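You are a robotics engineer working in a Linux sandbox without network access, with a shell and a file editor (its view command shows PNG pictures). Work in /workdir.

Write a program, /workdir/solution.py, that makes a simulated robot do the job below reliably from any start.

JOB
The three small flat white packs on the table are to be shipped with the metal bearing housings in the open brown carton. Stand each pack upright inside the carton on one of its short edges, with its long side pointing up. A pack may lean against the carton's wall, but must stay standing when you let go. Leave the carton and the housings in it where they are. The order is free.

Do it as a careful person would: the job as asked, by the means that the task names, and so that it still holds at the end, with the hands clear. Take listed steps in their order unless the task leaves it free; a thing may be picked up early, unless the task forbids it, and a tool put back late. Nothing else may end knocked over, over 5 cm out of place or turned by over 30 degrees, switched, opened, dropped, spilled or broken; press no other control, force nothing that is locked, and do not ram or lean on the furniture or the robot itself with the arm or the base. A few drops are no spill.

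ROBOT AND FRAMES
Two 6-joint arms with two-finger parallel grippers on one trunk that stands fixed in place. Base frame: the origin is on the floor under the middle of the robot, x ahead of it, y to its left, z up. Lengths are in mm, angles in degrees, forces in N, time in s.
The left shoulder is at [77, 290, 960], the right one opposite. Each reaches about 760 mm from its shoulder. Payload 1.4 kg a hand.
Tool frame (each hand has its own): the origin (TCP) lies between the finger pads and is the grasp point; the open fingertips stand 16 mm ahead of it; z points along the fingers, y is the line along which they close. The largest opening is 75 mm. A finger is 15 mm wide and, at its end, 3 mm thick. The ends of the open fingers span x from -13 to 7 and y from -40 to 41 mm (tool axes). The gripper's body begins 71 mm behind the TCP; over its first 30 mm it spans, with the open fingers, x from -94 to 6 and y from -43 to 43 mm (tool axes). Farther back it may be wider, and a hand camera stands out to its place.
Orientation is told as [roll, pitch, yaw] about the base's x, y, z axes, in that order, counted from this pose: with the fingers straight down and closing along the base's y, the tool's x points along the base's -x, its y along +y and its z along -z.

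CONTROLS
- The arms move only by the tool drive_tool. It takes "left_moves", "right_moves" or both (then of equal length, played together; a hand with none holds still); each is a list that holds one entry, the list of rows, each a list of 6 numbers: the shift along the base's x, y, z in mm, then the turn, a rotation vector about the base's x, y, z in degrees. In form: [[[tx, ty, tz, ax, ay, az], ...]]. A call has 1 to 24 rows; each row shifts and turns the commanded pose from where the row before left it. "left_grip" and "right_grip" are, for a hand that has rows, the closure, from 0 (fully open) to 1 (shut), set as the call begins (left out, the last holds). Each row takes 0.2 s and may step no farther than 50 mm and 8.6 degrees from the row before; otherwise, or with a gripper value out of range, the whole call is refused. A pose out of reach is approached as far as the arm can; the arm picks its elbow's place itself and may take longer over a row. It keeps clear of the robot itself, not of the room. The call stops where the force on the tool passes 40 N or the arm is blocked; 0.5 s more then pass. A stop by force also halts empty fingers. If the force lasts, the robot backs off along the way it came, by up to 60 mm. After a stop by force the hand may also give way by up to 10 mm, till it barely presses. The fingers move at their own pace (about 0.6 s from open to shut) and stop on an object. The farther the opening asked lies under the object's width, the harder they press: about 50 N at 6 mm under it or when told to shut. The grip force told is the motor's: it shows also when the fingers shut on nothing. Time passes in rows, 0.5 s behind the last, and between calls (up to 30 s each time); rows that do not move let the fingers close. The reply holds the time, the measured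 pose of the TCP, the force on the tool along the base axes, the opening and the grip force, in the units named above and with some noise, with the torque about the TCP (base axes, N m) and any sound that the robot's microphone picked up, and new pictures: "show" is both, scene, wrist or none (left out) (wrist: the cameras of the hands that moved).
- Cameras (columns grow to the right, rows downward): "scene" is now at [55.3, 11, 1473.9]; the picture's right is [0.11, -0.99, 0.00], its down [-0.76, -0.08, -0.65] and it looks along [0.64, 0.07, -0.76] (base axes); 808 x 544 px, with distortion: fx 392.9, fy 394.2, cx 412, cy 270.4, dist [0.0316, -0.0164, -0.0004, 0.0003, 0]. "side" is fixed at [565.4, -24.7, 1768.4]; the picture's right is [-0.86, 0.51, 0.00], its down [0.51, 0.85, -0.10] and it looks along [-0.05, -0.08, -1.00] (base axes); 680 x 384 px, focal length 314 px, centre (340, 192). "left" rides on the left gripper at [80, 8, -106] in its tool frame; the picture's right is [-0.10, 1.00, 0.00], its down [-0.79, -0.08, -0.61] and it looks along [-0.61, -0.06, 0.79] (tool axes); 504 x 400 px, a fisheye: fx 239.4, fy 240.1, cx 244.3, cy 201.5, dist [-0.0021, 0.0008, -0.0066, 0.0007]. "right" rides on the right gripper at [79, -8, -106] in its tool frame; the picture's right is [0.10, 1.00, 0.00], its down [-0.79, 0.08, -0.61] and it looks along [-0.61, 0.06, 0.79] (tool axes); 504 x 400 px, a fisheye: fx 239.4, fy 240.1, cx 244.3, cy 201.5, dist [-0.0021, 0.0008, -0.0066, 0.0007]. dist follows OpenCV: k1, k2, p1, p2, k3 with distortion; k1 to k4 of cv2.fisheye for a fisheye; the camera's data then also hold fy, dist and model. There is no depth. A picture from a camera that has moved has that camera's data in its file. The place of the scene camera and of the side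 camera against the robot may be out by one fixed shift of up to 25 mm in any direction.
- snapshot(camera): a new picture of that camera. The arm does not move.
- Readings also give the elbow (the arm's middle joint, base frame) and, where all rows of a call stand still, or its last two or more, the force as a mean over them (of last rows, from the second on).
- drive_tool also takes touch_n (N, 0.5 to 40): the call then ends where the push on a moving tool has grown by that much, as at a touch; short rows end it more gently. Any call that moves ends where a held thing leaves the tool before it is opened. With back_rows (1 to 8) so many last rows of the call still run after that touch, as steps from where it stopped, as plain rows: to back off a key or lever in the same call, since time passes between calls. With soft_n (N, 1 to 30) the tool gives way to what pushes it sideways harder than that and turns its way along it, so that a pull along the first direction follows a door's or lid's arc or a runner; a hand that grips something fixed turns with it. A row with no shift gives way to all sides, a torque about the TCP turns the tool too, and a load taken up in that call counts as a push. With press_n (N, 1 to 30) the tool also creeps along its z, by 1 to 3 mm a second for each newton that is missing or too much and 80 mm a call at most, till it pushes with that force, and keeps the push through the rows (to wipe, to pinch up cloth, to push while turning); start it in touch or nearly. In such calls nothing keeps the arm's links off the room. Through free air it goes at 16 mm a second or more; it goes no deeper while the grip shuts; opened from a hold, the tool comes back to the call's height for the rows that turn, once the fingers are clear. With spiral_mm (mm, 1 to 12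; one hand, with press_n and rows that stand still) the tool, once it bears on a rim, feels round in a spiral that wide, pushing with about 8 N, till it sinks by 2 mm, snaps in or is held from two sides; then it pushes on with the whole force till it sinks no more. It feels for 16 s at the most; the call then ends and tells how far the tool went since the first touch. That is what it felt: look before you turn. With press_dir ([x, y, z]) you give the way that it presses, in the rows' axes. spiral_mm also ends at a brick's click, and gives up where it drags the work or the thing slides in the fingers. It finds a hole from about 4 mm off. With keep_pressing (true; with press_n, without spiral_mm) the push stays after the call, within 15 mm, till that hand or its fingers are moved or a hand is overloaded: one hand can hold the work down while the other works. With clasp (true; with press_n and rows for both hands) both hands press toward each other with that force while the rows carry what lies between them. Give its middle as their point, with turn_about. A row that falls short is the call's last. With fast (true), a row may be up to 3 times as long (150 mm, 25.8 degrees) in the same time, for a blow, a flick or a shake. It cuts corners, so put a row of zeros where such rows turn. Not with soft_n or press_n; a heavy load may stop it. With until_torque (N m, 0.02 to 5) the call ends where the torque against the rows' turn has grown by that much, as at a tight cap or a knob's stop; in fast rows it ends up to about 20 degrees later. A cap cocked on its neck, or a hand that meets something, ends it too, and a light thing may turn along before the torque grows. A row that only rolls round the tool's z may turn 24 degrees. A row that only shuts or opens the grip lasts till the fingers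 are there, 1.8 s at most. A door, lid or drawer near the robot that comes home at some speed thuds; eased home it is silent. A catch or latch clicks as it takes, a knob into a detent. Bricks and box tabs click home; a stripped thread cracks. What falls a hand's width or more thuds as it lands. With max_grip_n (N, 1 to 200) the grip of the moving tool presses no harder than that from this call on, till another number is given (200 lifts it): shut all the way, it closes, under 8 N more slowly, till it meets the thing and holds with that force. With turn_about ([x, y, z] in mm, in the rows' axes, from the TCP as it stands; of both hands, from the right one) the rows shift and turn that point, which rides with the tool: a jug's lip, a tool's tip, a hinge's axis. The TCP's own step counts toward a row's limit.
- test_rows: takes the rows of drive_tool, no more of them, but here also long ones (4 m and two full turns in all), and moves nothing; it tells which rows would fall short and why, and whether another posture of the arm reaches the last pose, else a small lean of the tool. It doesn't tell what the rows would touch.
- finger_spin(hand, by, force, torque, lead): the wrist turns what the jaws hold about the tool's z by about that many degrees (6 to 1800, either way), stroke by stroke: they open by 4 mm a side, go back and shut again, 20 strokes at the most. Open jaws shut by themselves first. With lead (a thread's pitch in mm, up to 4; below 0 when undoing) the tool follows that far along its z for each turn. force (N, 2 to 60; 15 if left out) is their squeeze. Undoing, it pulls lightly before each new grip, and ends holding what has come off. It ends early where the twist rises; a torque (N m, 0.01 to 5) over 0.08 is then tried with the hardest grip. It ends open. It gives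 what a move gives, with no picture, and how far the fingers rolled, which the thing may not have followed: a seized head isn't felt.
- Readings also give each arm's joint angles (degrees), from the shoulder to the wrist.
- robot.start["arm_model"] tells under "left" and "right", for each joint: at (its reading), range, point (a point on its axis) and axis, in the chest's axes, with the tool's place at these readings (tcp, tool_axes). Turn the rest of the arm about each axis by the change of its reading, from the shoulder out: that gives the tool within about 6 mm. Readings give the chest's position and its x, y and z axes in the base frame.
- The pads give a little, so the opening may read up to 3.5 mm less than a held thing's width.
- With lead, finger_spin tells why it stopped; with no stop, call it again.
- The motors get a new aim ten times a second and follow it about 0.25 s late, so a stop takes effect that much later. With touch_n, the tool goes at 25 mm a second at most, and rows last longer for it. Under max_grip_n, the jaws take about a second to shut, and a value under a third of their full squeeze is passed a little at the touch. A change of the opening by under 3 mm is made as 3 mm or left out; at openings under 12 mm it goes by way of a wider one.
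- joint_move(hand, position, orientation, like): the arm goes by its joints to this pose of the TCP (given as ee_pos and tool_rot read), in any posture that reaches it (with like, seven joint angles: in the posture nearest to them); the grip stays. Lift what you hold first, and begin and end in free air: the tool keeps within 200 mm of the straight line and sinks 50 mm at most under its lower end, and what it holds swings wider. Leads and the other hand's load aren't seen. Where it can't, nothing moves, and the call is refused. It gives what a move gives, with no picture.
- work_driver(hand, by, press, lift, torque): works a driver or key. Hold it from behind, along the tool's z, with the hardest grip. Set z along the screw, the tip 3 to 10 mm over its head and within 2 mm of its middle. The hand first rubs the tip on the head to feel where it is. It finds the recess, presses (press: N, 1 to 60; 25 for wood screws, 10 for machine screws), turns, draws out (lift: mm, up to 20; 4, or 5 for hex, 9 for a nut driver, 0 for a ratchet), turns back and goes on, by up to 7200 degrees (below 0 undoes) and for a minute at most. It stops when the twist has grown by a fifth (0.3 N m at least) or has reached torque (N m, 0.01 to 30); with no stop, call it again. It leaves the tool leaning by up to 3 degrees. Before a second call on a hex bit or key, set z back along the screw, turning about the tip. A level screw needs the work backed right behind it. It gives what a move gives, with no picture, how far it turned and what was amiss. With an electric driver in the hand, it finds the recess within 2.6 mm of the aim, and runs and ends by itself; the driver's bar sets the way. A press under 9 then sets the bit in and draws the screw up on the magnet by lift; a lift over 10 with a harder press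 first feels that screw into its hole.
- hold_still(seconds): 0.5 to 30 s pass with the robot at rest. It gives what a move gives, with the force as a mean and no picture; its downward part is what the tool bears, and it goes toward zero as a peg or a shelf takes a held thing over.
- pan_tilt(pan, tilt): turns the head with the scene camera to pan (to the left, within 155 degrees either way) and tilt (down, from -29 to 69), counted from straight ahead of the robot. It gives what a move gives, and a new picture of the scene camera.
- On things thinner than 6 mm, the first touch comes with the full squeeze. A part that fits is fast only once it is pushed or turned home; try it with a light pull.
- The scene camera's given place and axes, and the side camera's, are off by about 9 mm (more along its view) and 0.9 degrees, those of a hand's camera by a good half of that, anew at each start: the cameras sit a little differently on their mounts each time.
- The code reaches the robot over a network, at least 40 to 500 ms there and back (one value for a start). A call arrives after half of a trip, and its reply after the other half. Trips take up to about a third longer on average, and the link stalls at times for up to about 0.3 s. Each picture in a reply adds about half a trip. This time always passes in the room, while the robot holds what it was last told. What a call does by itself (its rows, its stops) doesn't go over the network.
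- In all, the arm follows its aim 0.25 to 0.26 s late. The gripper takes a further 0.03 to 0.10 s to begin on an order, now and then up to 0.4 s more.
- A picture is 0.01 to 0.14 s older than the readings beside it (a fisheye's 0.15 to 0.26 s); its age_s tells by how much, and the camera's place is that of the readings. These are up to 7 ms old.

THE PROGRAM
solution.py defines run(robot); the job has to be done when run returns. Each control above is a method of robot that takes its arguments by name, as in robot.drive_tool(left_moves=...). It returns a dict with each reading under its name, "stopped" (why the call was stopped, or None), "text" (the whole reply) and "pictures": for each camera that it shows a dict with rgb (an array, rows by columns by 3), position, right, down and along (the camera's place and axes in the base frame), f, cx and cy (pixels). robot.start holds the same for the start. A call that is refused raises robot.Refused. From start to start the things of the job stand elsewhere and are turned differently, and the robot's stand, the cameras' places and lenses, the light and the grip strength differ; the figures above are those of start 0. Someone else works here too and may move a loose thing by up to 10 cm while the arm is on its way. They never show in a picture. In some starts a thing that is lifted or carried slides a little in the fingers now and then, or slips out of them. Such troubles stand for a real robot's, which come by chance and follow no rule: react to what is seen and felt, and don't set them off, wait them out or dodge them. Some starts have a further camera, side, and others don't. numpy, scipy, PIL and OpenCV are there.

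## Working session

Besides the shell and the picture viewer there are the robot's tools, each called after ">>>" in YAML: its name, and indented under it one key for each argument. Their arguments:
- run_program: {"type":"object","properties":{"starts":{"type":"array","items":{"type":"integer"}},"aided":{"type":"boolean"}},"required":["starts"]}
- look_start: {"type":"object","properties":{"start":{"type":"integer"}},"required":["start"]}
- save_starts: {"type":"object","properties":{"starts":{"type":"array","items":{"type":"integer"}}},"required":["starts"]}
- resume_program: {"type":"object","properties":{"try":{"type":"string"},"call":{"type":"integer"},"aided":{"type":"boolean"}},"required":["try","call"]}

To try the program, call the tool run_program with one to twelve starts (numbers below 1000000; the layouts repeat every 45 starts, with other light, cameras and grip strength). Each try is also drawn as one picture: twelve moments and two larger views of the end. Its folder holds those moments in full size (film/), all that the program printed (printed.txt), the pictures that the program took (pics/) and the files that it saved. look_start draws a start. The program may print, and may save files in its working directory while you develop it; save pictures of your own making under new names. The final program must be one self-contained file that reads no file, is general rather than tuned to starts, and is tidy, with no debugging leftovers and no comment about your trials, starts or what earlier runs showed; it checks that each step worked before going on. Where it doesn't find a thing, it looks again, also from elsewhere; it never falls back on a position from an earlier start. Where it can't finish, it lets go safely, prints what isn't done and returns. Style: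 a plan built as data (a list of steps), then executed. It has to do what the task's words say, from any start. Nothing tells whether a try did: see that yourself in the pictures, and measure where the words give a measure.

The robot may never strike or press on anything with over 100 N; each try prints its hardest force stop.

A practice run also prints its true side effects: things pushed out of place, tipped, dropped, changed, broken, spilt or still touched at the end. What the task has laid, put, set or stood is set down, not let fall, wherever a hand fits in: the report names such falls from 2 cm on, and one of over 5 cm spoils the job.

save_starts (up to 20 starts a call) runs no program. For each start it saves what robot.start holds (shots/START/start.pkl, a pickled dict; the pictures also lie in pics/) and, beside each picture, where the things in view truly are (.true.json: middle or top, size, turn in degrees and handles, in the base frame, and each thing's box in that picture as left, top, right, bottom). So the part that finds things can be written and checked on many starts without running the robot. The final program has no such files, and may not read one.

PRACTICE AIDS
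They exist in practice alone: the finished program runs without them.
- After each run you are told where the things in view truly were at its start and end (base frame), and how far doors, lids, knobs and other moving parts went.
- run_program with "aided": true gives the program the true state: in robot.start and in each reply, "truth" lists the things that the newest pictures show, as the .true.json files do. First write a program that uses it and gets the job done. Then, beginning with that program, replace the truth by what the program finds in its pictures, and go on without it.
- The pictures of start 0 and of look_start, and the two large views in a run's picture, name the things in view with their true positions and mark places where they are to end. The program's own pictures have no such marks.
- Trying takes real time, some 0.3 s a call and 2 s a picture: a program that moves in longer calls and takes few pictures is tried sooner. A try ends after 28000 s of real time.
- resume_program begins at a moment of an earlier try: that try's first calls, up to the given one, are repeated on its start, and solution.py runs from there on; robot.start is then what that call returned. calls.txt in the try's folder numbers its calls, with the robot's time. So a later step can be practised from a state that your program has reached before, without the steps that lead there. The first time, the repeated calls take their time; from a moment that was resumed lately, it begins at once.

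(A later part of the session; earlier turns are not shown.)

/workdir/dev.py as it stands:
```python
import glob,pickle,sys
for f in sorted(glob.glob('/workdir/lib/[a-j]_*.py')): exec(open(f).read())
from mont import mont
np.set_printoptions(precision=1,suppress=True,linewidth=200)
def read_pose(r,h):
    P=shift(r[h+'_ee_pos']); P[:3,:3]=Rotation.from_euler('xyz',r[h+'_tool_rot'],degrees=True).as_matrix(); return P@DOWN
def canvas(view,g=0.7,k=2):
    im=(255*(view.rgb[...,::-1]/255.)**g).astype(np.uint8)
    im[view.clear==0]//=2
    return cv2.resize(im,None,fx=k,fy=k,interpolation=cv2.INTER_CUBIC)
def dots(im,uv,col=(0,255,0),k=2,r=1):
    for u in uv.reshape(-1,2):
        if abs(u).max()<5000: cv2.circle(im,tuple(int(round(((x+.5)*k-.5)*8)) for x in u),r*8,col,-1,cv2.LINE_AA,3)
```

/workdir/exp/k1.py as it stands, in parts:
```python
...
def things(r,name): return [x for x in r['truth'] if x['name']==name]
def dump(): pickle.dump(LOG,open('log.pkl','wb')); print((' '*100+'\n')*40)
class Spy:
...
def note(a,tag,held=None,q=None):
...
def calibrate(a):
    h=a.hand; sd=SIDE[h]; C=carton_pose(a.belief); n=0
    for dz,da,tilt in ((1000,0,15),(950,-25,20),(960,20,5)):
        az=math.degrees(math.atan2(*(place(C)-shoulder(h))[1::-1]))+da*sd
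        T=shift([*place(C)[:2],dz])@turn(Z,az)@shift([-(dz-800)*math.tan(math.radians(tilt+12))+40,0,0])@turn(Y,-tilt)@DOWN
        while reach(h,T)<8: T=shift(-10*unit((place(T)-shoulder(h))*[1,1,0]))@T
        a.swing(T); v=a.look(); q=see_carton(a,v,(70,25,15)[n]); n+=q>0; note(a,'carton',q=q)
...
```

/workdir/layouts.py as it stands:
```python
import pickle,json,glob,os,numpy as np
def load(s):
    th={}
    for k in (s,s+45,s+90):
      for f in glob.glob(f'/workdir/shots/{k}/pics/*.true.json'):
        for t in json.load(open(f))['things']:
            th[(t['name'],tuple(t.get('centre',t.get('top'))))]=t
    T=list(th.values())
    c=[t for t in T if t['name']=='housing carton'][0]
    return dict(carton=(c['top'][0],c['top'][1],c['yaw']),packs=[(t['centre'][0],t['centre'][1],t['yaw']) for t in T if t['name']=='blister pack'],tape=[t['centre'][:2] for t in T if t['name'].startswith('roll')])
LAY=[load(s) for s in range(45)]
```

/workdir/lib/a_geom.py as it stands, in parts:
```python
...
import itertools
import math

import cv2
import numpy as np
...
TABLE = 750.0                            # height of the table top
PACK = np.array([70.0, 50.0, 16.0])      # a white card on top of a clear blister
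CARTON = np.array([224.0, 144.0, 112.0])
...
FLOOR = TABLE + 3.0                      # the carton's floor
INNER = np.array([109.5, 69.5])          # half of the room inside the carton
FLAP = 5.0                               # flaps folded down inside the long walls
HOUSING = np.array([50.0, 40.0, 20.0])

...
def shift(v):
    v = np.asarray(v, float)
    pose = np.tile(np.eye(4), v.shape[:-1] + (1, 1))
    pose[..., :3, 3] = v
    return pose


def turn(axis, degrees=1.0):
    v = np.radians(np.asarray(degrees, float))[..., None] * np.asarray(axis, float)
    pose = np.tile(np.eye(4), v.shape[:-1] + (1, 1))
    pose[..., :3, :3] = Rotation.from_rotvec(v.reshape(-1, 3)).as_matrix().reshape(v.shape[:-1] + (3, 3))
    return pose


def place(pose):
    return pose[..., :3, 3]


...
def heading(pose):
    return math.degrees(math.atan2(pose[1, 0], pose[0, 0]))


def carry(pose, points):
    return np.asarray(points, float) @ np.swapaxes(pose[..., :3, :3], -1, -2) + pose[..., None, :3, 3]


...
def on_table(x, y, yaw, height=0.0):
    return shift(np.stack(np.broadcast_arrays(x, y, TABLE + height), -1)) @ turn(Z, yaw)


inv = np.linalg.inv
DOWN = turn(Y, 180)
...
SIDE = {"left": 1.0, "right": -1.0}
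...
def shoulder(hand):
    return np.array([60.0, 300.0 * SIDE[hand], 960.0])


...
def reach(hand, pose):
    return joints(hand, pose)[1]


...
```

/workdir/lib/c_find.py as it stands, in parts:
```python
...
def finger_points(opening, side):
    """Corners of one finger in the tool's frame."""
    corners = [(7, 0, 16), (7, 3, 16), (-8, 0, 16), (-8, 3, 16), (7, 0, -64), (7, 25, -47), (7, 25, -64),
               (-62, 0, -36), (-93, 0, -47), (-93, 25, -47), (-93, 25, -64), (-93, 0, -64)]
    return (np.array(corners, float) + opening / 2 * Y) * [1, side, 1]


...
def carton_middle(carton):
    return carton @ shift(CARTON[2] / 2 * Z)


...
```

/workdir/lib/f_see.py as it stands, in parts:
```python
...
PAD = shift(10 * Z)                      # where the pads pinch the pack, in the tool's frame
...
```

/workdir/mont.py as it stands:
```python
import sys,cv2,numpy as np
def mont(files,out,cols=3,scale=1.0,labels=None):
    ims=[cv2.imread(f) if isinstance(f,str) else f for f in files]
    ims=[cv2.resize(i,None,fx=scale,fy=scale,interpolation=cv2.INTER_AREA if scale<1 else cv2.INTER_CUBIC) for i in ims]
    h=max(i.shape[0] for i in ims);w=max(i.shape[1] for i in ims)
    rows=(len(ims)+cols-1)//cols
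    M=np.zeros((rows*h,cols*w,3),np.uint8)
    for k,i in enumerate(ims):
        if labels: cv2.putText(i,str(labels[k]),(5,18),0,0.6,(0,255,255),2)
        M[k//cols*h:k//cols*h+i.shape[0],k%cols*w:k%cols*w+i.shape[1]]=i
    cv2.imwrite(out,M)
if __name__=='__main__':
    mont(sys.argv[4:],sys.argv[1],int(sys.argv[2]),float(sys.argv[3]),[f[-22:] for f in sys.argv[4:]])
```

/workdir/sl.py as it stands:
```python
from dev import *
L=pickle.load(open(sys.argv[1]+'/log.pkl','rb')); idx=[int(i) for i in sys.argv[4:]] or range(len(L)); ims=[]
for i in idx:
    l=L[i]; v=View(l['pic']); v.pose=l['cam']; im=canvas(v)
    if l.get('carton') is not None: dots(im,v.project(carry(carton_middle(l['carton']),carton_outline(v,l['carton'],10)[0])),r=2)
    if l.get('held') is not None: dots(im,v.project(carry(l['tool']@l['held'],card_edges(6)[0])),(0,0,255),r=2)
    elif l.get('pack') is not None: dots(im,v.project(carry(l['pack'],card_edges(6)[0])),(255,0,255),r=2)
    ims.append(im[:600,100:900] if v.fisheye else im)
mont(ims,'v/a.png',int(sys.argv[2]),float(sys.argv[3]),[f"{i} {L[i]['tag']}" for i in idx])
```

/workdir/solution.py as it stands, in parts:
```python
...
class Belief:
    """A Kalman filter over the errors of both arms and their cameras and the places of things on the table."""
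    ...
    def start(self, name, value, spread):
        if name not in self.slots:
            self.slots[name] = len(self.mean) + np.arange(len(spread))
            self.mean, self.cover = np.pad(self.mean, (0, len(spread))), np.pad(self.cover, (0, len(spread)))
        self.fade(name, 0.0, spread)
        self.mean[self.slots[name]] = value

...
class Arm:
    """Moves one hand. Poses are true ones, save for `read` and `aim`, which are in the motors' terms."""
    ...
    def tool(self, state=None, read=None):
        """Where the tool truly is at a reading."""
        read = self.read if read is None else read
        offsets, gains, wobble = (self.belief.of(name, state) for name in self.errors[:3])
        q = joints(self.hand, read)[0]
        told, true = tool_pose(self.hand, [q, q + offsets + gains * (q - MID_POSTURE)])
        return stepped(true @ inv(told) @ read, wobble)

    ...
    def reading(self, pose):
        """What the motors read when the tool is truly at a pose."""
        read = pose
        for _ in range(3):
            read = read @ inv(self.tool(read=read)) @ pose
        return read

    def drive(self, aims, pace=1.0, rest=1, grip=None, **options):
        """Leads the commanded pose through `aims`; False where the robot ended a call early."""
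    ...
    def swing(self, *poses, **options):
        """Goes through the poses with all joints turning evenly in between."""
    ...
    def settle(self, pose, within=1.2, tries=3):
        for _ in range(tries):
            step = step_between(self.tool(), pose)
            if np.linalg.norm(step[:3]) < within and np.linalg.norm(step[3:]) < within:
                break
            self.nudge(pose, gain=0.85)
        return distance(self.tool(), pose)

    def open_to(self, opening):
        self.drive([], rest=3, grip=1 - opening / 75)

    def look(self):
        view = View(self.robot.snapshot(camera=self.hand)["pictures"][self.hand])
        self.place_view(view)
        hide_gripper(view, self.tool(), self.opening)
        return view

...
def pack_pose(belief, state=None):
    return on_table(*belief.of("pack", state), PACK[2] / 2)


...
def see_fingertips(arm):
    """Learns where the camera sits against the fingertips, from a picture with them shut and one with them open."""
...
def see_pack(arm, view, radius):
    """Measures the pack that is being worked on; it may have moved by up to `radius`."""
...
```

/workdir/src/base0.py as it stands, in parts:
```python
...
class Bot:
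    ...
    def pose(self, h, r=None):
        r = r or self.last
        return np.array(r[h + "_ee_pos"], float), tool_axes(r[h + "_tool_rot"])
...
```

View /workdir/v/a.png

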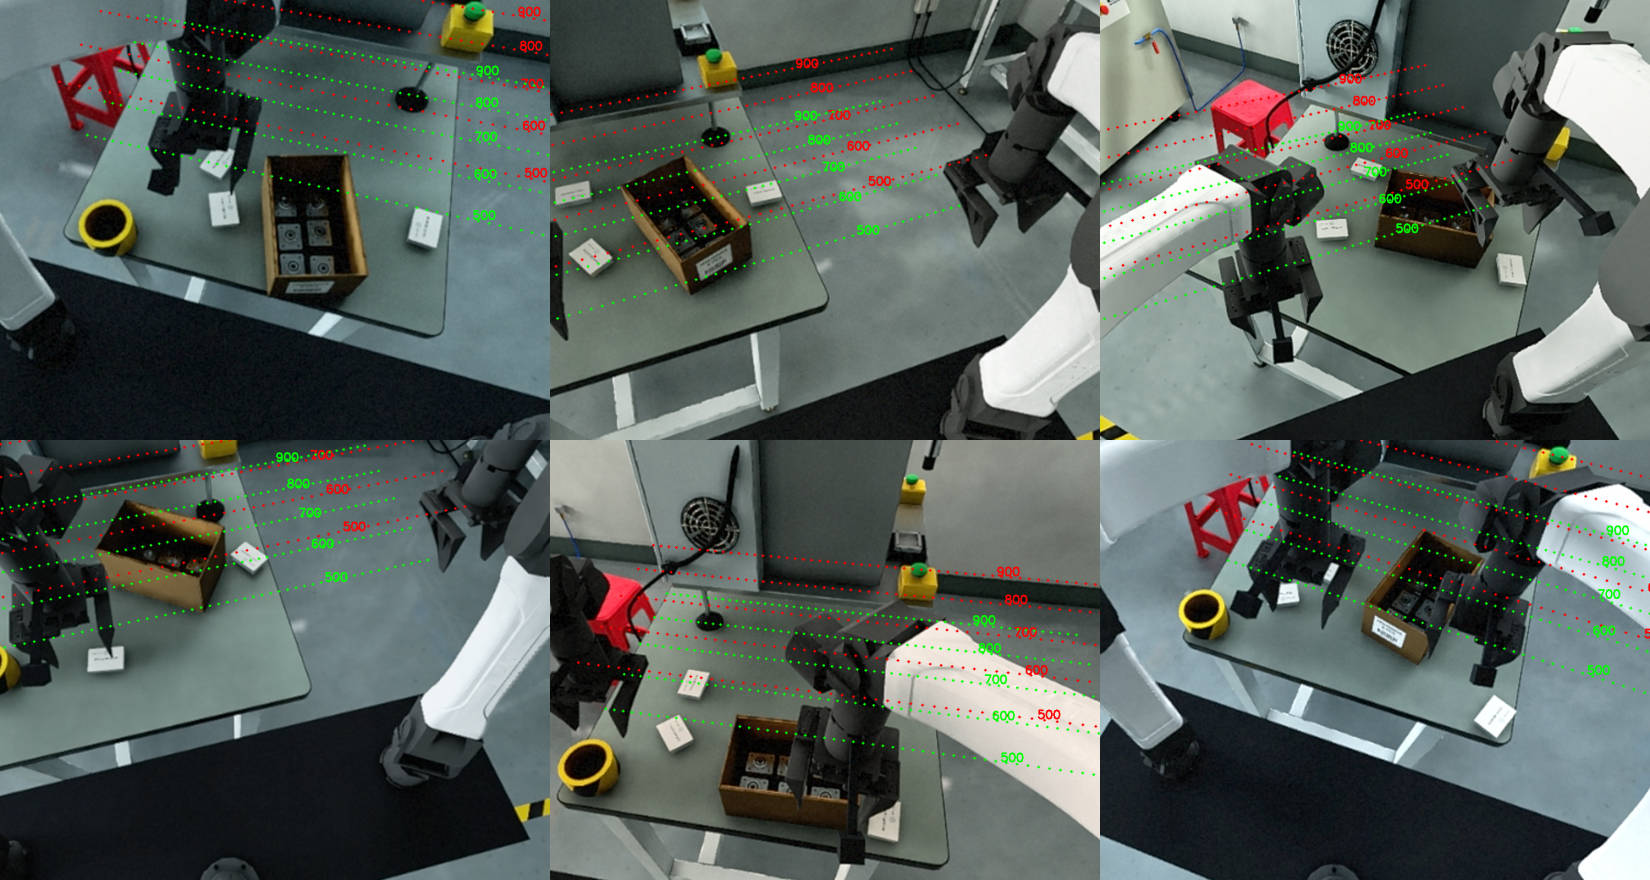

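```bash
cd /workdir && cat > lib/g_room.py <<'E'

# ----------------------------------------------------------------------------- room for the hand

Block = collections.namedtuple("Block", "pose half rounding")


def hand_spheres(opening):
    """Centres and radii of spheres that cover the edges of the fingers, the gripper, its camera and the wrist."""
    corners = finger_points(opening, 1)
    pairs = ((0, 4), (1, 5), (2, 7), (3, 9), (7, 8), (8, 9), (9, 10), (5, 9), (6, 10), (5, 6), (1, 3))
    finger = np.concatenate([np.linspace(corners[a], corners[b], 7) for a, b in pairs])
    parts = [(finger, 0), (finger * [1, -1, 1], 0), (np.linspace((-94, -43, -64), (-94, 43, -64), 5), 0),
             (np.array(list(itertools.product((-94, -44, 6), (-43, 0, 43), (-82,)))), 0),
             (np.linspace((-44, 0, -100), (-44, 0, -170), 4), 35), (np.linspace((0, 0, -116), (70, 0, -116), 5), 12),
             (np.array([(84, -6, -115), (84, 6, -115)]), 16)]
    return np.concatenate([p for p, _ in parts]), np.concatenate([np.full(len(p), float(r)) for p, r in parts])


def gap(points, block):
    """Distance of points from a block, whose upright edges may be rounded."""
    out = abs(carry(inv(block.pose), points)) - block.half
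    flat = np.linalg.norm(np.maximum(out[..., :2], 0), axis=-1) + np.minimum(out[..., :2].max(-1), 0) - block.rounding
    return np.hypot(np.maximum(flat, 0), np.maximum(out[..., 2], 0)) + np.minimum(np.maximum(flat, out[..., 2]), 0)


def room(tools, opening, blocks):
    """The least distance between the hand and the blocks, for each tool pose."""
    centres, radii = hand_spheres(opening)
    points = carry(tools, centres)
    return np.min([(gap(points, block) - radii).min(-1) for block in blocks], axis=0)


def above_table(tools, opening):
    centres, radii = hand_spheres(opening)
    return (carry(tools, centres)[..., 2] - radii).min(-1) - TABLE


def pack_block(pack):
    return Block(pack, PACK / 2, 0)


def carton_block(carton):
    return Block(carton_middle(carton), CARTON / 2, 0)


def wall_blocks(carton):
    return [Block(carton_middle(carton) @ shift(side * axis * (CARTON / 2 - WALL / 2)),
                  np.where(axis, WALL / 2, CARTON / 2), 0) for axis in (X, Y) for side in (1, -1)]


def choices(**ranges):
    """Every combination of the given values, as arrays by name."""
    grids = np.meshgrid(*[np.asarray(values, float) for values in ranges.values()], indexing="ij")
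    return types.SimpleNamespace(**{name: grid.ravel() for name, grid in zip(ranges, grids)})

E
python3 - <<'E'
s=open('lib/a_geom.py').read()
s=s.replace("import math\n","import math\nimport types\n").replace('''INNER = np.array([109.5, 69.5])          # half of the room inside the carton
FLAP = 5.0                               # flaps folded down inside the long walls
''','''WALL = 3.0
''')
open('lib/a_geom.py','w').write(s)
E
cat > t9.py <<'E'
from dev import *
from layouts import LAY
def grips(P,o,back=0,up=0):
    z=np.zeros_like(o.tilt)
    return shift([0,0,up])@P@turn(Z,o.end)@shift([-26,0,3.5])@turn(X,o.lean)@turn(Y,-o.tilt)@DOWN@inv(PAD)@shift([0,0,-back])
o=choices(end=(0,180),tilt=np.arange(-20,49,4),lean=(-5,0,5))
bad=0
for k,l in enumerate(LAY):
    C=on_table(*l['carton']); Ps=[on_table(*p,8) for p in l['packs']]; out=[]
    for i,P in enumerate(Ps):
        bl=[carton_block(C)]+[pack_block(Q) for Q in Ps if Q is not P and place(Q)[0]>place(P)[0]]+[Block(on_table(*t,0,24),np.array([0,0,24]),47) for t in l['tape']]
        best=None
        for h in SIDE:
            T=[grips(P,o),grips(P,o,40,15),grips(P,o,50,70)]
            r=np.min([reach(h,t) for t in T],0); c=np.min([room(t,75,bl) for t in T],0)
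            ok=(r>4)&(c>8)
            if ok.any():
                j=np.argmax(np.where(ok,np.minimum(o.tilt,44)+np.minimum(r,10)*.1,-99))
                if best is None or o.tilt[j]>best[1]: best=(h[0],int(o.tilt[j]))
        h='left' if place(P)[1]>0 else 'right'; d=place(P)-shoulder(h)
        out.append(str(best) if best and best[1]>=28 else f"!!{best} r{np.hypot(*d[:2]):.0f} a{(heading(P)-math.degrees(math.atan2(d[1],d[0]))+90)%180-90:.0f}")
        bad+=out[-1][0]=='!'
    print(k,*out)
print(bad)
E
python3 t9.py
```

```text
0 ('r', 44) !!None r652 a70 !!None r601 a-64
1 !!None r550 a-81 !!None r592 a-80 ('l', 40)
2 ('r', 44) !!('l', 20) r565 a57 ('l', 44)
3 ('l', 44) !!('l', 20) r510 a87 ('l', 32)
4 !!('r', 20) r349 a-75 ('r', 48) ('l', 28)
5 ('r', 44) ('l', 44) ('l', 32)
6 ('r', 44) ('l', 44) ('l', 44)
7 ('r', 44) !!None r596 a46 ('l', 44)
8 !!('r', 12) r420 a-72 ('l', 44) ('r', 48)
9 ('r', 44) ('l', 44) ('l', 44)
10 ('r', 44) ('l', 44) ('l', 44)
11 !!None r585 a78 !!None r707 a-82 ('r', 48)
12 ('r', 48) ('l', 44) ('l', 44)
13 ('l', 44) !!None r636 a30 ('l', 28)
14 ('r', 32) !!None r595 a-75 ('l', 36)
15 ('r', 44) ('l', 44) !!('l', 24) r412 a80
16 !!None r642 a-22 !!None r710 a-78 !!None r607 a-78
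17 ('r', 44) ('l', 44) ('l', 44)
18 ('r', 44) ('l', 44) ('l', 40)
19 ('l', 44) ('l', 44) !!None r401 a29
20 ('r', 44) !!None r580 a85 ('l', 40)
21 ('l', 48) !!None r584 a-89 ('l', 32)
22 !!None r338 a-35 ('l', 44) ('l', 28)
23 ('r', 44) !!None r641 a49 !!('r', -4) r491 a64
24 ('r', 44) ('l', 36) ('l', 44)
25 ('r', 44) ('r', 48) ('l', 44)
26 ('r', 44) !!None r691 a-82 ('l', 32)
27 ('r', 44) ('l', 44) ('l', 44)
28 ('r', 44) ('l', 44) ('l', 44)
29 ('l', 44) ('l', 44) ('l', 32)
30 ('l', 44) !!None r671 a-81 ('l', 44)
31 ('r', 44) !!None r696 a-82 ('l', 44)
32 ('r', 44) !!None r581 a-73 ('l', 32)
33 ('r', 44) !!None r578 a72 ('l', 32)
34 ('l', 44) ('l', 44) ('l', 44)
35 ('r', 44) ('l', 36) ('l', 44)
36 ('r', 44) ('l', 44) ('l', 44)
37 ('r', 44) ('l', 44) ('l', 44)
38 !!('r', 16) r481 a-61 !!None r664 a-81 ('l', 44)
39 ('r', 44) !!None r622 a43 ('l', 28)
40 ('r', 44) !!None r577 a-80 ('r', 44)
41 ('r', 44) !!None r577 a-74 ('l', 44)
42 ('l', 48) ('l', 44) ('r', 48)
43 ('r', 44) ('l', 44) !!('l', 20) r392 a35
44 ('r', 44) !!None r623 a87 ('l', 44)
35
```

```bash
cd /workdir && cat > exp/e8.py <<'E'
def tr(a,tag):
    a.look(); sh=a.robot.shot; note(a,tag)
    p=min(things(sh,'blister pack'),key=lambda t:np.linalg.norm(np.array(t['centre'])-place(a.tool())))
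    print('      tip',place(a.tool()@shift([7,0,16])),round(heading(a.tool()@DOWN),1),'pack',p['centre'],p['yaw'],p['tilt'],'reach',reach(a.hand,a.read).round(1))
def run(robot):
  try:
    robot=Spy(robot); B=Belief(); l=Arm(robot,'left',B); r=Arm(robot,'right',B)
    r.swing(shift([250,-450,1000])@DOWN)
    c=things(robot.start,'open carton')[0]; B.start('carton',[*c['centre'][:2],c['yaw']],[10,10,2])
    calibrate(l); l.swing(shift([250,450,1000])@DOWN); calibrate(r)
    a=r; B.start('pack',[636,-196,88],[15,15,5])
    def tip(xy,az,al,up,roll=0): return shift([*xy,766+up])@turn(Z,az)@turn(Y,-al)@turn(Z,roll)@DOWN@shift([-7,0,-16])
    a.swing(tip((590,-200),0,42,100)); print(see_pack(a,a.look(),60),see_fingertips(a))
    a.swing(tip((615,-200),0,42,45)); print(see_pack(a,a.look(),60)); xy=place(pack_pose(B))[:2]
    a.open_to(40); a.drive([a.reading(tip(xy,0,42,6))]); a.settle(tip(xy,0,42,3)); print(a.force)
    for i in range(5):
        a.drive([shift([0,0,-4])@a.aim],rest=3); print('down',place(a.tool()@shift([7,0,16])),a.force)
        if a.force[2]>5: break
    tr(a,'pressed')
    a.drive([shift([-30,0,0])@a.aim],pace=0.15); tr(a,'drag')
    def twist(d):
        p=place(a.tool()@shift([7,0,16])); p=place(a.aim@shift([7,0,16])); return shift(p)@turn(Z,d)@shift(-p)@a.aim
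    a.drive([twist(d) for d in (-5,-10,-15,-20,-25,-30)],pace=0.5); tr(a,'twist')
    a.drive([shift([0,0,50])@a.aim]); tr(a,'up'); a.swing(shift([250,-450,1000])@DOWN)
    a=l; B.start('pack',[760,200,-90],[15,15,5])
    a.swing(tip((600,220),-8,40,200)); a.swing(tip((690,210),-8,45,80)); print(see_pack(a,a.look(),60),see_fingertips(a)); note(a,'far'); xy=place(pack_pose(B))[:2]-[10,0]
    a.open_to(0)
    T=lambda up,d=0:tip(xy+[d,0],-8,58,up,90)
    print(reach('left',a.reading(T(0))),above_table(T(0),0))
    a.swing(T(90,-60)); a.swing(T(40,-15)); tr(a,'over'); a.drive([a.reading(T(8))]); a.settle(T(4)); print(a.force)
    for i in range(5):
        a.drive([shift([0,0,-4])@a.aim],rest=3); print('down',place(a.tool()@shift([7,0,16])),a.force)
        if a.force[2]>5: break
    tr(a,'pressed')
    for i in range(2): a.drive([shift([-35,0,0])@a.aim],pace=0.15); tr(a,'drag')
    a.drive([shift([-20,0,60])@a.aim]); tr(a,'up')
  finally: dump()
E
cat lib/[a-g]_*.py exp/k1.py exp/e8.py > solution.py
```

```text
(no output)
```

>>> run_program:
  starts: [11]
  aided: true

```text
start 11: the program ran to its end; ended at 78 s after 67 calls; force stops 0; side effects: none; picture: runs/013_start11/film.png
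truly, at the start (base frame, mm): blister pack middle [636.0, -196.0, 758.0], turned 88.0 degrees; housing carton top [568.0, -21.0, 753.0], turned 20.0 degrees; blister pack middle [760.0, 200.0, 758.0], turned -90.0 degrees; blister pack middle [578.0, 175.0, 758.0], turned 30.0 degrees; bearing in the bearing housing middle [499.0, -17.0, 776.0], slid to 0.0 (shut 0.0, open 7.0); bearing housing middle [499.0, -17.0, 763.0], turned 20.0 degrees; bearing in the bearing housing middle [555.0, 3.0, 776.0], slid to 0.0 (shut 0.0, open 7.0); bearing housing middle [555.0, 3.0, 763.0], turned 20.0 degrees; bearing in the bearing housing middle [512.0, -68.0, 776.0], slid to 0.0 (shut 0.0, open 7.0); open carton middle [568.0, -21.0, 806.0], turned 20.0 degrees; bearing housing middle [512.0, -68.0, 763.0], turned 18.0 degrees; roll of hazard tape middle [565.0, 375.0, 774.0], turned -90.0 degrees; bearing in the bearing housing middle [618.0, 29.0, 776.0], slid to 0.0 (shut 0.0, open 7.0); bearing in the bearing housing middle [580.0, -46.0, 776.0], slid to 0.0 (shut 0.0, open 7.0); bearing housing middle [618.0, 29.0, 763.0], turned 19.0 degrees
truly, at the end (base frame, mm): blister pack middle [641.0, -199.0, 758.0], turned 89.0 degrees; housing carton top [569.0, -20.0, 753.0], turned 20.0 degrees; blister pack middle [696.0, 202.0, 758.0], turned -89.0 degrees; blister pack middle [578.0, 175.0, 758.0], turned 30.0 degrees; roll of hazard tape middle [565.0, 375.0, 774.0], turned -90.0 degrees; bearing in the bearing housing middle [618.0, 30.0, 776.0], slid to 0.0 (shut 0.0, open 7.0); bearing housing middle [618.0, 30.0, 763.0], turned 19.0 degrees; bearing in the bearing housing middle [556.0, 4.0, 776.0], slid to 0.0 (shut 0.0, open 7.0); bearing housing middle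 [556.0, 4.0, 763.0], turned 20.0 degrees; bearing in the bearing housing middle [638.0, -25.0, 776.0], slid to 0.0 (shut 0.0, open 7.0); bearing housing middle [638.0, -25.0, 763.0], turned 21.0 degrees; open carton middle [569.0, -20.0, 806.0], turned 20.0 degrees; bearing in the bearing housing middle [581.0, -45.0, 776.0], slid to 0.0 (shut 0.0, open 7.0); bearing housing middle [581.0, -45.0, 763.0], turned 20.0 degrees; bearing in the bearing housing middle [500.0, -16.0, 776.0], slid to 0.0 (shut 0.0, open 7.0); bearing housing middle [500.0, -16.0, 763.0], turned 20.0 degrees
truly, parts that move: bearing in the bearing housing slides from 0 (shut) to 7 (open) mm: 0 at the start, 0 to 0 on the way, 0 at the end
```

```bash
cd /workdir && grep -v '^ *$' runs/013_start11/printed.txt | cut -c1-130
```

```text
0 carton t2.8 q=0.82 tool(c) [-100.4  125.4  247.4] F [ 3.6 -1.   2. ] w 75.1 TRUE(c) [ 76.4 180.8   8. ] yaw 10.0 tilt 0
1 carton t4.6 q=0.88 tool(c) [-56.3  94.5 208.6] F [-10.1   5.1  -4.1] w 75.1 TRUE(c) [ 76.4 180.8   8. ] yaw 10.0 tilt 0
2 carton t7.0 q=0.96 tool(c) [-116.8  141.4  204.1] F [ 5.9 -2.5  0.9] w 75.1 TRUE(c) [ 76.4 180.8   8. ] yaw 10.0 tilt 0
3 carton t13.0 q=0.93 tool(c) [-131.8  -14.7  258.2] F [-7.7 -3.2 -3.1] w 75.1 TRUE(c) [   4.  -187.7    8. ] yaw 68.0 tilt 0
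4 carton t14.8 q=0.92 tool(c) [-87.1 -33.5 204.1] F [0.7 0.3 2. ] w 75.1 TRUE(c) [   4.  -187.7    8. ] yaw 68.0 tilt 0
5 carton t17.2 q=0.97 tool(c) [-163.6  -29.3  205.2] F [5.9 1.7 0.9] w 75.1 TRUE(c) [   4.  -187.7    8. ] yaw 68.0 tilt 0
1.0 True
1.0
[-3.1 -0.3  1.8]
down [ 633.5 -192.2  765.9] [-4.6 -0.9  2.6]
down [ 635.6 -191.3  765.8] [-2.5 -1.1  2.5]
down [ 638.4 -190.8  765.5] [-5.7 -0.9  3.5]
down [ 641.7 -189.8  765.2] [-2.1 -0.3  4.6]
down [ 645.  -189.1  764.8] [-3.1 -0.3  5.1]
6 pressed t36.9 q=None tool(c) [  11.6 -186.6   31.1] F [-3.1 -0.3  5.1] w 40.1 TRUE(c) [  15.1 -189.6    8. ] yaw 68.0 tilt 0
      tip [ 645.  -189.1  764.8] -0.7 pack [647.0, -194.0, 758.0] 88.0 0 reach 40.9
7 drag t38.8 q=None tool(c) [  -7.9 -182.5   30.4] F [4.2 0.9 2.5] w 40.1 TRUE(c) [  16.9 -190.3    8. ] yaw 68.0 tilt 0
      tip [ 625.8 -191.7  764.3] -0.8 pack [649.0, -194.0, 758.0] 88.0 0 reach 54.0
8 twist t42.1 q=None tool(c) [ -15.5 -176.3   30.8] F [-6.5 -3.1  4.7] w 40.1 TRUE(c) [  15.  -192.7    8. ] yaw 67.0 tilt 0
      tip [ 615.6 -191.   764.5] -31.1 pack [649.0, -196.0, 758.0] 87.0 0 reach 41.9
9 up t43.4 q=None tool(c) [ -35.4 -175.9   44.6] F [-1.2 -0.2 -2.4] w 40.1 TRUE(c) [   6.4 -192.8    8. ] yaw 69.0 tilt 0
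      tip [ 595.3 -197.7  778. ] -28.5 pack [641.0, -199.0, 758.0] 89.0 0 reach 40.9
1.0 True
10 far t55.5 q=None tool(c) [184.4 173.6 116.9] F [-2.2 -0.3 -0.2] w 74.8 TRUE(c) [254.7 141.4   8. ] yaw -110.0 tilt 0
28.46453552567891 13.455855711530717
11 over t61.8 q=None tool(c) [220.1 160.4  71.7] F [-5.8 -0.2  1.5] w 0.0 TRUE(c) [254.7 141.4   8. ] yaw -110.0 tilt 0
      tip [731.9 199.  813.5] 82.0 pack [760.0, 200.0, 758.0] -90.0 0 reach 30.9
[-7.9 -0.5  2.6]
down [743.7 202.9 767.1] [-7.5 -0.2  2.8]
down [745.7 202.7 767.2] [-6.3  0.4  3.8]
down [746.5 202.6 766.9] [-7.1  0.4  3.1]
down [748.9 202.4 766.9] [-4.4 -0.4  2.6]
down [750.4 202.6 766.8] [-5.7 -0.4  4.9]
12 pressed t72.8 q=None tool(c) [238.8 157.7  24.9] F [-5.7 -0.4  4.9] w 0.0 TRUE(c) [259.1 138.8   8. ] yaw -110.0 tilt 0
      tip [750.4 202.6 766.8] 81.7 pack [765.0, 199.0, 758.0] -90.0 0 reach 26.5
13 drag t74.7 q=None tool(c) [211.1 168.   23. ] F [ 4.5 -0.6  0. ] w 0.0 TRUE(c) [232.5 150.6   8. ] yaw -110.0 tilt 0
      tip [721.1 203.  765.3] 81.7 pack [736.0, 201.0, 758.0] -90.0 0 reach 31.0
14 drag t76.7 q=None tool(c) [178.  180.2  22.1] F [ 5.2 -0.3 -0.2] w 0.0 TRUE(c) [200.9 163.1   8. ] yaw -110.0 tilt 0
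      tip [685.9 203.5 764.4] 81.7 pack [702.0, 202.0, 758.0] -90.0 0 reach 30.7
15 up t78.0 q=None tool(c) [147.4 192.4  54.2] F [ 3.4 -0.4 -2.7] w 0.0 TRUE(c) [195.3 165.2   8. ] yaw -109.0 tilt 0
      tip [652.3 204.8 795.5] 81.8 pack [696.0, 202.0, 758.0] -89.0 0 reach 30.7
```

```bash
cd /workdir && python3 sl.py runs/013_start11 4 0.5 6 7 8 9 11 12 13 14
```

```text
(no output)
```

View /workdir/v/a.png

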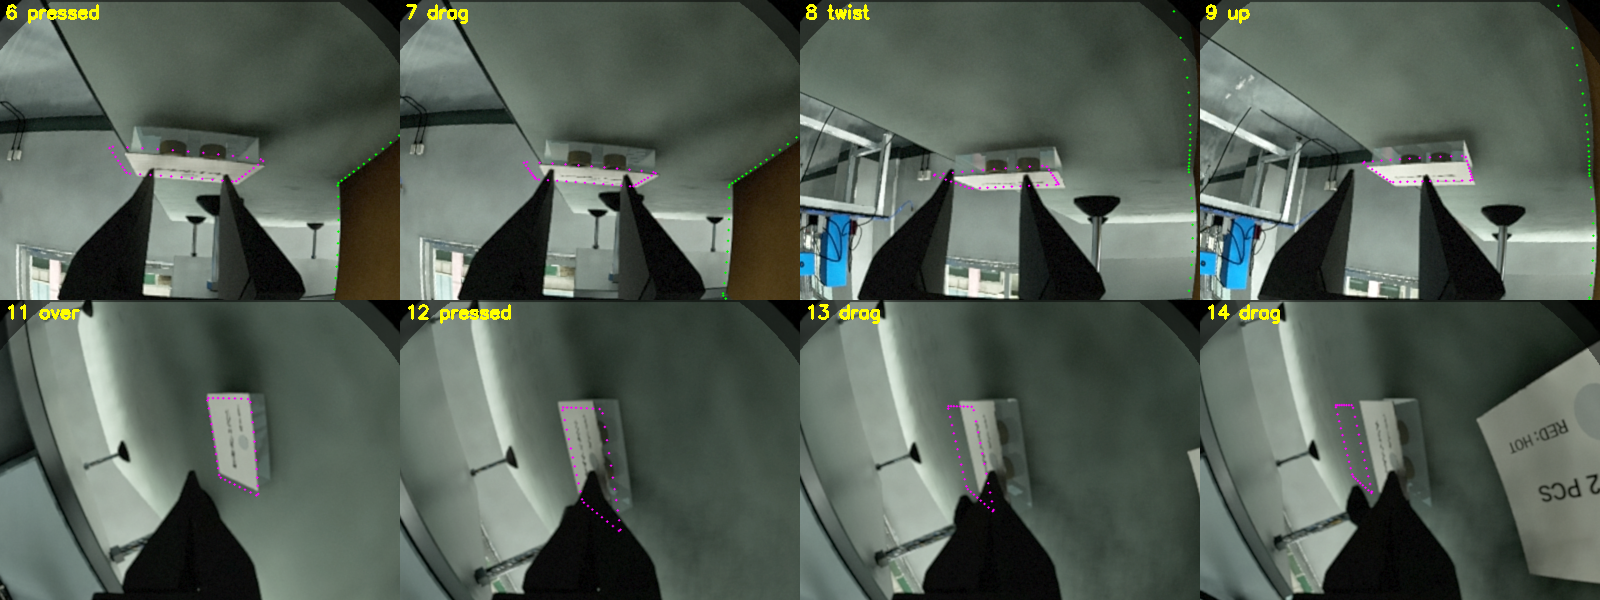

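```bash
cd /workdir && awk '$2>28 && $2<40' runs/013_start11/calls.txt; cat > exp/e9.py <<'E'
def run(robot):
    np.set_printoptions(precision=1,suppress=True)
    def go(tag,rows,**k):
        r=robot.drive_tool(right_moves=[rows],show='wrist',**k)
        p=min([t for t in r['truth'] if t['name']=='blister pack'],key=lambda t:t['centre'][1])
        print(tag,r['right_ee_pos'],r['right_tool_rot'],r['right_contact_force'],'pack',p['centre'],p['yaw'],p['tilt'],r['stopped'])
    Z6=[0]*6
    go('now',[Z6])
    go('back20',[[-5,0,0,0,0,0]]*4)
    go('fwd20',[[5,0,0,0,0,0]]*4)
    go('down15',[[0,0,-5,0,0,0]]*3)
    go('back30',[[-5,0,0,0,0,0]]*6)
    go('fwd20',[[5,0,0,0,0,0]]*4)
    go('press3',[Z6]*3,press_n=3,press_dir=[0,0,-1])
    go('pback20',[[-2.5,0,0,0,0,0]]*8,press_n=3,press_dir=[0,0,-1])
    go('ptwist',[[0,0,0,0,0,-3]]*8,press_n=3,press_dir=[0,0,-1],turn_about=[6,0,-16])
    go('pback20',[[-2.5,0,0,0,0,0]]*8,press_n=6,press_dir=[0,0,-1])
    go('up',[[0,0,20,0,0,0]]*4)
E
cat lib/a_*.py exp/e9.py > solution.py
```

```text
26 29.0 s drive_tool
27 30.0 s drive_tool
28 31.4 s drive_tool
29 32.7 s drive_tool
30 34.1 s drive_tool
31 35.5 s drive_tool
32 36.9 s drive_tool
33 37.0 s snapshot
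34 38.8 s drive_tool
35 38.9 s snapshot
```

>>> resume_program:
  try: "runs/013_start11"
  call: 32
  aided: true

```text
start 11: the program ran to its end; ended at 54 s after 11 calls; force stops 0; side effects: none; picture: runs/014_start11/film.png
truly, at the start (base frame, mm): blister pack middle [636.0, -196.0, 758.0], turned 88.0 degrees; housing carton top [568.0, -21.0, 753.0], turned 20.0 degrees; blister pack middle [760.0, 200.0, 758.0], turned -90.0 degrees; blister pack middle [578.0, 175.0, 758.0], turned 30.0 degrees; bearing in the bearing housing middle [499.0, -17.0, 776.0], slid to 0.0 (shut 0.0, open 7.0); bearing housing middle [499.0, -17.0, 763.0], turned 20.0 degrees; bearing in the bearing housing middle [555.0, 3.0, 776.0], slid to 0.0 (shut 0.0, open 7.0); bearing housing middle [555.0, 3.0, 763.0], turned 20.0 degrees; bearing in the bearing housing middle [512.0, -68.0, 776.0], slid to 0.0 (shut 0.0, open 7.0); open carton middle [568.0, -21.0, 806.0], turned 20.0 degrees; bearing housing middle [512.0, -68.0, 763.0], turned 18.0 degrees; roll of hazard tape middle [565.0, 375.0, 774.0], turned -90.0 degrees; bearing in the bearing housing middle [618.0, 29.0, 776.0], slid to 0.0 (shut 0.0, open 7.0); bearing in the bearing housing middle [580.0, -46.0, 776.0], slid to 0.0 (shut 0.0, open 7.0); bearing housing middle [618.0, 29.0, 763.0], turned 19.0 degrees
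truly, at the end (base frame, mm): blister pack middle [649.0, -194.0, 758.0], turned 88.0 degrees; housing carton top [568.0, -21.0, 753.0], turned 20.0 degrees; blister pack middle [760.0, 200.0, 758.0], turned -90.0 degrees; blister pack middle [578.0, 175.0, 758.0], turned 30.0 degrees; bearing in the bearing housing middle [512.0, -68.0, 776.0], slid to 0.0 (shut 0.0, open 7.0); bearing housing middle [512.0, -68.0, 763.0], turned 18.0 degrees; bearing in the bearing housing middle [580.0, -46.0, 776.0], slid to 0.0 (shut 0.0, open 7.0); bearing housing middle [580.0, -46.0, 763.0], turned 20.0 degrees; open carton middle [568.0, -21.0, 806.0], turned 20.0 degrees; bearing in the bearing housing middle [637.0, -26.0, 776.0], slid to 0.0 (shut 0.0, open 7.0); bearing housing middle [637.0, -26.0, 763.0], turned 21.0 degrees; bearing in the bearing housing middle [499.0, -17.0, 776.0], slid to 0.0 (shut 0.0, open 7.0); bearing housing middle [499.0, -17.0, 763.0], turned 20.0 degrees; bearing in the bearing housing middle [555.0, 3.0, 776.0], slid to 0.0 (shut 0.0, open 7.0); bearing housing middle [555.0, 3.0, 763.0], turned 20.0 degrees; bearing in the bearing housing middle [618.0, 29.0, 776.0], slid to 0.0 (shut 0.0, open 7.0)
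truly, parts that move: bearing in the bearing housing slides from 0 (shut) to 7 (open) mm: 0 at the start, 0 to 0 on the way, 0 at the end
now [640.5, -196.2, 781.5] [1.5, -44.6, -0.7] [-3.2, -1.3, 5.7] pack [648.0, -194.0, 758.0] 88.0 0 None
back20 [632.2, -197.0, 781.5] [1.8, -46.8, -1.0] [6.9, 1.1, 1.9] pack [649.0, -194.0, 758.0] 88.0 0 None
fwd20 [644.1, -196.8, 781.3] [1.4, -45.8, -0.9] [-6.5, -0.8, 3.5] pack [649.0, -194.0, 758.0] 88.0 0 None
down15 [652.5, -195.8, 780.3] [2.0, -47.9, -1.2] [-4.0, -1.3, 6.3] pack [649.0, -194.0, 758.0] 88.0 0 None
back30 [632.4, -196.5, 780.3] [2.1, -49.6, -1.3] [4.3, 0.5, 3.4] pack [649.0, -194.0, 758.0] 88.0 0 None
fwd20 [644.8, -195.7, 780.4] [1.7, -48.4, -1.1] [-4.6, -1.3, 6.8] pack [649.0, -194.0, 758.0] 88.0 0 None
press3 [645.9, -195.4, 780.3] [1.7, -48.5, -1.1] [-3.9, -0.7, 6.4] pack [649.0, -194.0, 758.0] 88.0 0 None
pback20 [643.2, -194.6, 779.3] [2.7, -52.2, -2.0] [6.2, 1.8, 4.7] pack [649.0, -194.0, 758.0] 88.0 0 None
ptwist [637.5, -193.7, 780.3] [8.3, -49.9, -30.0] [-1.8, -0.7, 6.9] pack [649.0, -194.0, 758.0] 88.0 0 None
pback20 [630.6, -191.9, 779.3] [10.4, -52.1, -32.2] [2.5, 0.0, 9.5] pack [649.0, -194.0, 758.0] 88.0 0 None
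up [578.3, -199.1, 794.0] [-0.1, -41.6, -23.5] [6.1, 1.1, -3.4] pack [649.0, -194.0, 758.0] 88.0 0 None
```

```bash
cd /workdir && cat > exp/e8.py <<'E'
def run(robot):
  try:
    robot=Spy(robot); B=Belief(); l=Arm(robot,'left',B); a=Arm(robot,'right',B)
    l.swing(shift([250,450,1000])@DOWN)
    c=things(robot.start,'open carton')[0]; B.start('carton',[*c['centre'][:2],c['yaw']],[10,10,2])
    calibrate(a); B.start('pack',[515,-207,-128],[15,15,5])
    def tip(xy,az,al,up,roll=0): return shift([*xy,766+up])@turn(Z,az)@turn(Y,-al)@turn(Z,roll)@DOWN@shift([-7,0,-16])
    def true():
        p=min(things(robot.shot,'blister pack'),key=lambda t:t['centre'][1]); return np.array([*p['centre'][:2],p['yaw']])
    a.swing(tip((470,-207),0,25,100)); print(see_pack(a,a.look(),60),see_fingertips(a))
    sg=1
    for al,w,dn in ((5,30,8),(20,30,8),(32,30,8),(40,30,8),(40,0,8),(32,0,8),(46,0,8),(32,30,20),(40,0,20)):
        xy=place(pack_pose(B))[:2]; a.swing(tip(xy-[10,0],0,al,45),grip=0); see_pack(a,a.look(),80); xy=place(pack_pose(B))[:2]; t0=true()
        a.open_to(w); a.drive([a.reading(tip(xy,0,al,4))]); a.settle(tip(xy,0,al,2))
        a.drive([shift([0,0,-dn])@a.aim],pace=0.1); p0=place(a.tool()@shift([7,0,16])); F0=a.force
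        a.drive([shift([-25*sg,0,0])@a.aim],pace=0.12); p1=place(a.tool()@shift([7,0,16])); F1=a.force; a.look(); t1=true()
        p=place(a.aim@shift([7,0,16])); a.drive([shift(p)@turn(Z,d*sg)@shift(-p)@a.aim for d in (-5,-10,-15,-20)],pace=0.6); a.look(); t2=true()
        print(al,w,dn,'tip',p0-[*xy,766],p1-[*xy,766],'F',F0,F1,'pack drag',t1-t0,'twist',t2-t1)
        a.drive([shift([0,0,50])@a.aim]); sg=-sg
  finally: dump()
E
cat lib/[a-g]_*.py exp/k1.py exp/e8.py > solution.py
```

```text
(no output)
```

>>> run_program:
  starts: [10]
  aided: true

```text
start 10: the program ran to its end; ended at 164 s after 122 calls; force stops 0; side effects: none; picture: runs/015_start10/film.png
truly, at the start (base frame, mm): blister pack middle [515.0, -207.0, 758.0], turned -128.0 degrees; housing carton top [578.0, -23.0, 753.0], turned 32.0 degrees; blister pack middle [599.0, 211.0, 758.0], turned 168.0 degrees; blister pack middle [494.0, 226.0, 758.0], turned -19.0 degrees; roll of hazard tape middle [431.0, 375.0, 774.0], turned -90.0 degrees; bearing in the bearing housing middle [510.0, -33.0, 776.0], slid to 0.0 (shut 0.0, open 7.0); bearing housing middle [510.0, -33.0, 763.0], turned 32.0 degrees; bearing in the bearing housing middle [561.0, -2.0, 776.0], slid to 0.0 (shut 0.0, open 7.0); bearing housing middle [561.0, -2.0, 763.0], turned 32.0 degrees; open carton middle [578.0, -23.0, 806.0], turned 32.0 degrees; bearing in the bearing housing middle [616.0, 37.0, 776.0], slid to 0.0 (shut 0.0, open 7.0); bearing housing middle [616.0, 37.0, 763.0], turned 31.0 degrees; bearing in the bearing housing middle [533.0, -80.0, 776.0], slid to 0.0 (shut 0.0, open 7.0); bearing housing middle [533.0, -80.0, 763.0], turned 30.0 degrees; bearing in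 the bearing housing middle [595.0, -45.0, 776.0], slid to 0.0 (shut 0.0, open 7.0); bearing housing middle [595.0, -45.0, 763.0], turned 32.0 degrees
truly, at the end (base frame, mm): blister pack middle [541.0, -212.0, 758.0], turned -136.0 degrees; housing carton top [578.0, -23.0, 753.0], turned 32.0 degrees; blister pack middle [599.0, 211.0, 758.0], turned 168.0 degrees; blister pack middle [494.0, 226.0, 758.0], turned -19.0 degrees; bearing in the bearing housing middle [533.0, -80.0, 776.0], slid to 0.0 (shut 0.0, open 7.0); bearing housing middle [533.0, -80.0, 763.0], turned 30.0 degrees; bearing in the bearing housing middle [510.0, -33.0, 776.0], slid to 0.0 (shut 0.0, open 7.0); bearing housing middle [510.0, -33.0, 763.0], turned 32.0 degrees; bearing in the bearing housing middle [595.0, -45.0, 776.0], slid to 0.0 (shut 0.0, open 7.0); bearing housing middle [595.0, -45.0, 763.0], turned 32.0 degrees; open carton middle [578.0, -23.0, 806.0], turned 32.0 degrees; bearing in the bearing housing middle [561.0, -2.0, 776.0], slid to 0.0 (shut 0.0, open 7.0); bearing housing middle [561.0, -2.0, 763.0], turned 32.0 degrees; bearing in the bearing housing middle [647.0, -14.0, 776.0], slid to 0.0 (shut 0.0, open 7.0); bearing housing middle [647.0, -14.0, 763.0], turned 33.0 degrees; bearing in the bearing housing middle [616.0, 37.0, 776.0], slid to 0.0 (shut 0.0, open 7.0)
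truly, parts that move: bearing in the bearing housing slides from 0 (shut) to 7 (open) mm: 0 at the start, 0 to 0 on the way, 0 at the end
```

```bash
cd /workdir && grep -v '^ *$' runs/015_start10/printed.txt | cut -c1-170
```

```text
0 carton t5.5 q=0.86 tool(c) [-137.7    3.1  251.8] F [-6.8 -3.4 -2.8] w 74.9 TRUE(c) [-150.9 -122.7    8. ] yaw -160.0 tilt 0
1 carton t7.9 q=0.76 tool(c) [-84.4 -10.  206.2] F [-7.6 -2.7 -2.3] w 74.9 TRUE(c) [-150.9 -122.7    8. ] yaw -160.0 tilt 0
2 carton t10.8 q=0.74 tool(c) [-168.8    6.9  204. ] F [5.9 1.3 1.8] w 74.9 TRUE(c) [-150.9 -122.7    8. ] yaw -160.0 tilt 0
1.0 False
5 30 8 tip [ 3.1  1.1 -0.9] [-9.4  0.6 -1.3] F [-1.1 -0.1  2.5] [6.1 0.6 3.6] pack drag [-11.  -2.   0.] twist [-6.  1. -2.]
20 30 8 tip [ 2.9  0.3 -1.3] [27.4  3.2 -0.9] F [-3.5 -1.1  2.4] [-4.8  0.   2.4] pack drag [21.  4.  0.] twist [ 1. -1.  1.]
32 30 8 tip [ 4.6  0.7 -1.1] [-9.   0.2 -1. ] F [-0.7  1.1  2.9] [4.2 0.7 0.6] pack drag [-12.  -2.  -1.] twist [-11.  -3.  -4.]
40 30 8 tip [ 2.7  0.9 -1.2] [27.3  3.  -1.2] F [-1.2  1.3  3.7] [-5.4  0.4  2.6] pack drag [26.  3. -1.] twist [-1.  0.  1.]
40 0 8 tip [ 4.4 -0.  -1. ] [-10.5  -0.5  -0.7] F [-2.  -0.4  4.1] [ 4.4 -0.2  0.4] pack drag [-12.  -1.   0.] twist [-6. -1. -1.]
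32 0 8 tip [ 2.8  0.6 -0.9] [28.8  0.8 -0.8] F [-0.9  0.3  3.3] [-5.5  0.8  3. ] pack drag [28.  0.  0.] twist [0. 0. 0.]
46 0 8 tip [ 4.1  1.  -0.9] [-11.3   1.   -0.6] F [-2.1 -0.3  2.2] [ 3.3 -0.2  0.9] pack drag [2. 0. 0.] twist [0. 0. 0.]
32 30 20 tip [14.1  2.9 -0.6] [38.9  4.6 -0.2] F [-1.6  0.1  8.1] [-6.2 -0.9  5.8] pack drag [37.  4.  0.] twist [3. 0. 5.]
40 0 20 tip [12.8  2.5 -0.5] [ 1.   3.  -0.2] F [-4.3  0.   4.7] [4.4 0.6 1.9] pack drag [ 1.  1. -1.] twist [-8. -1. -2.]
```

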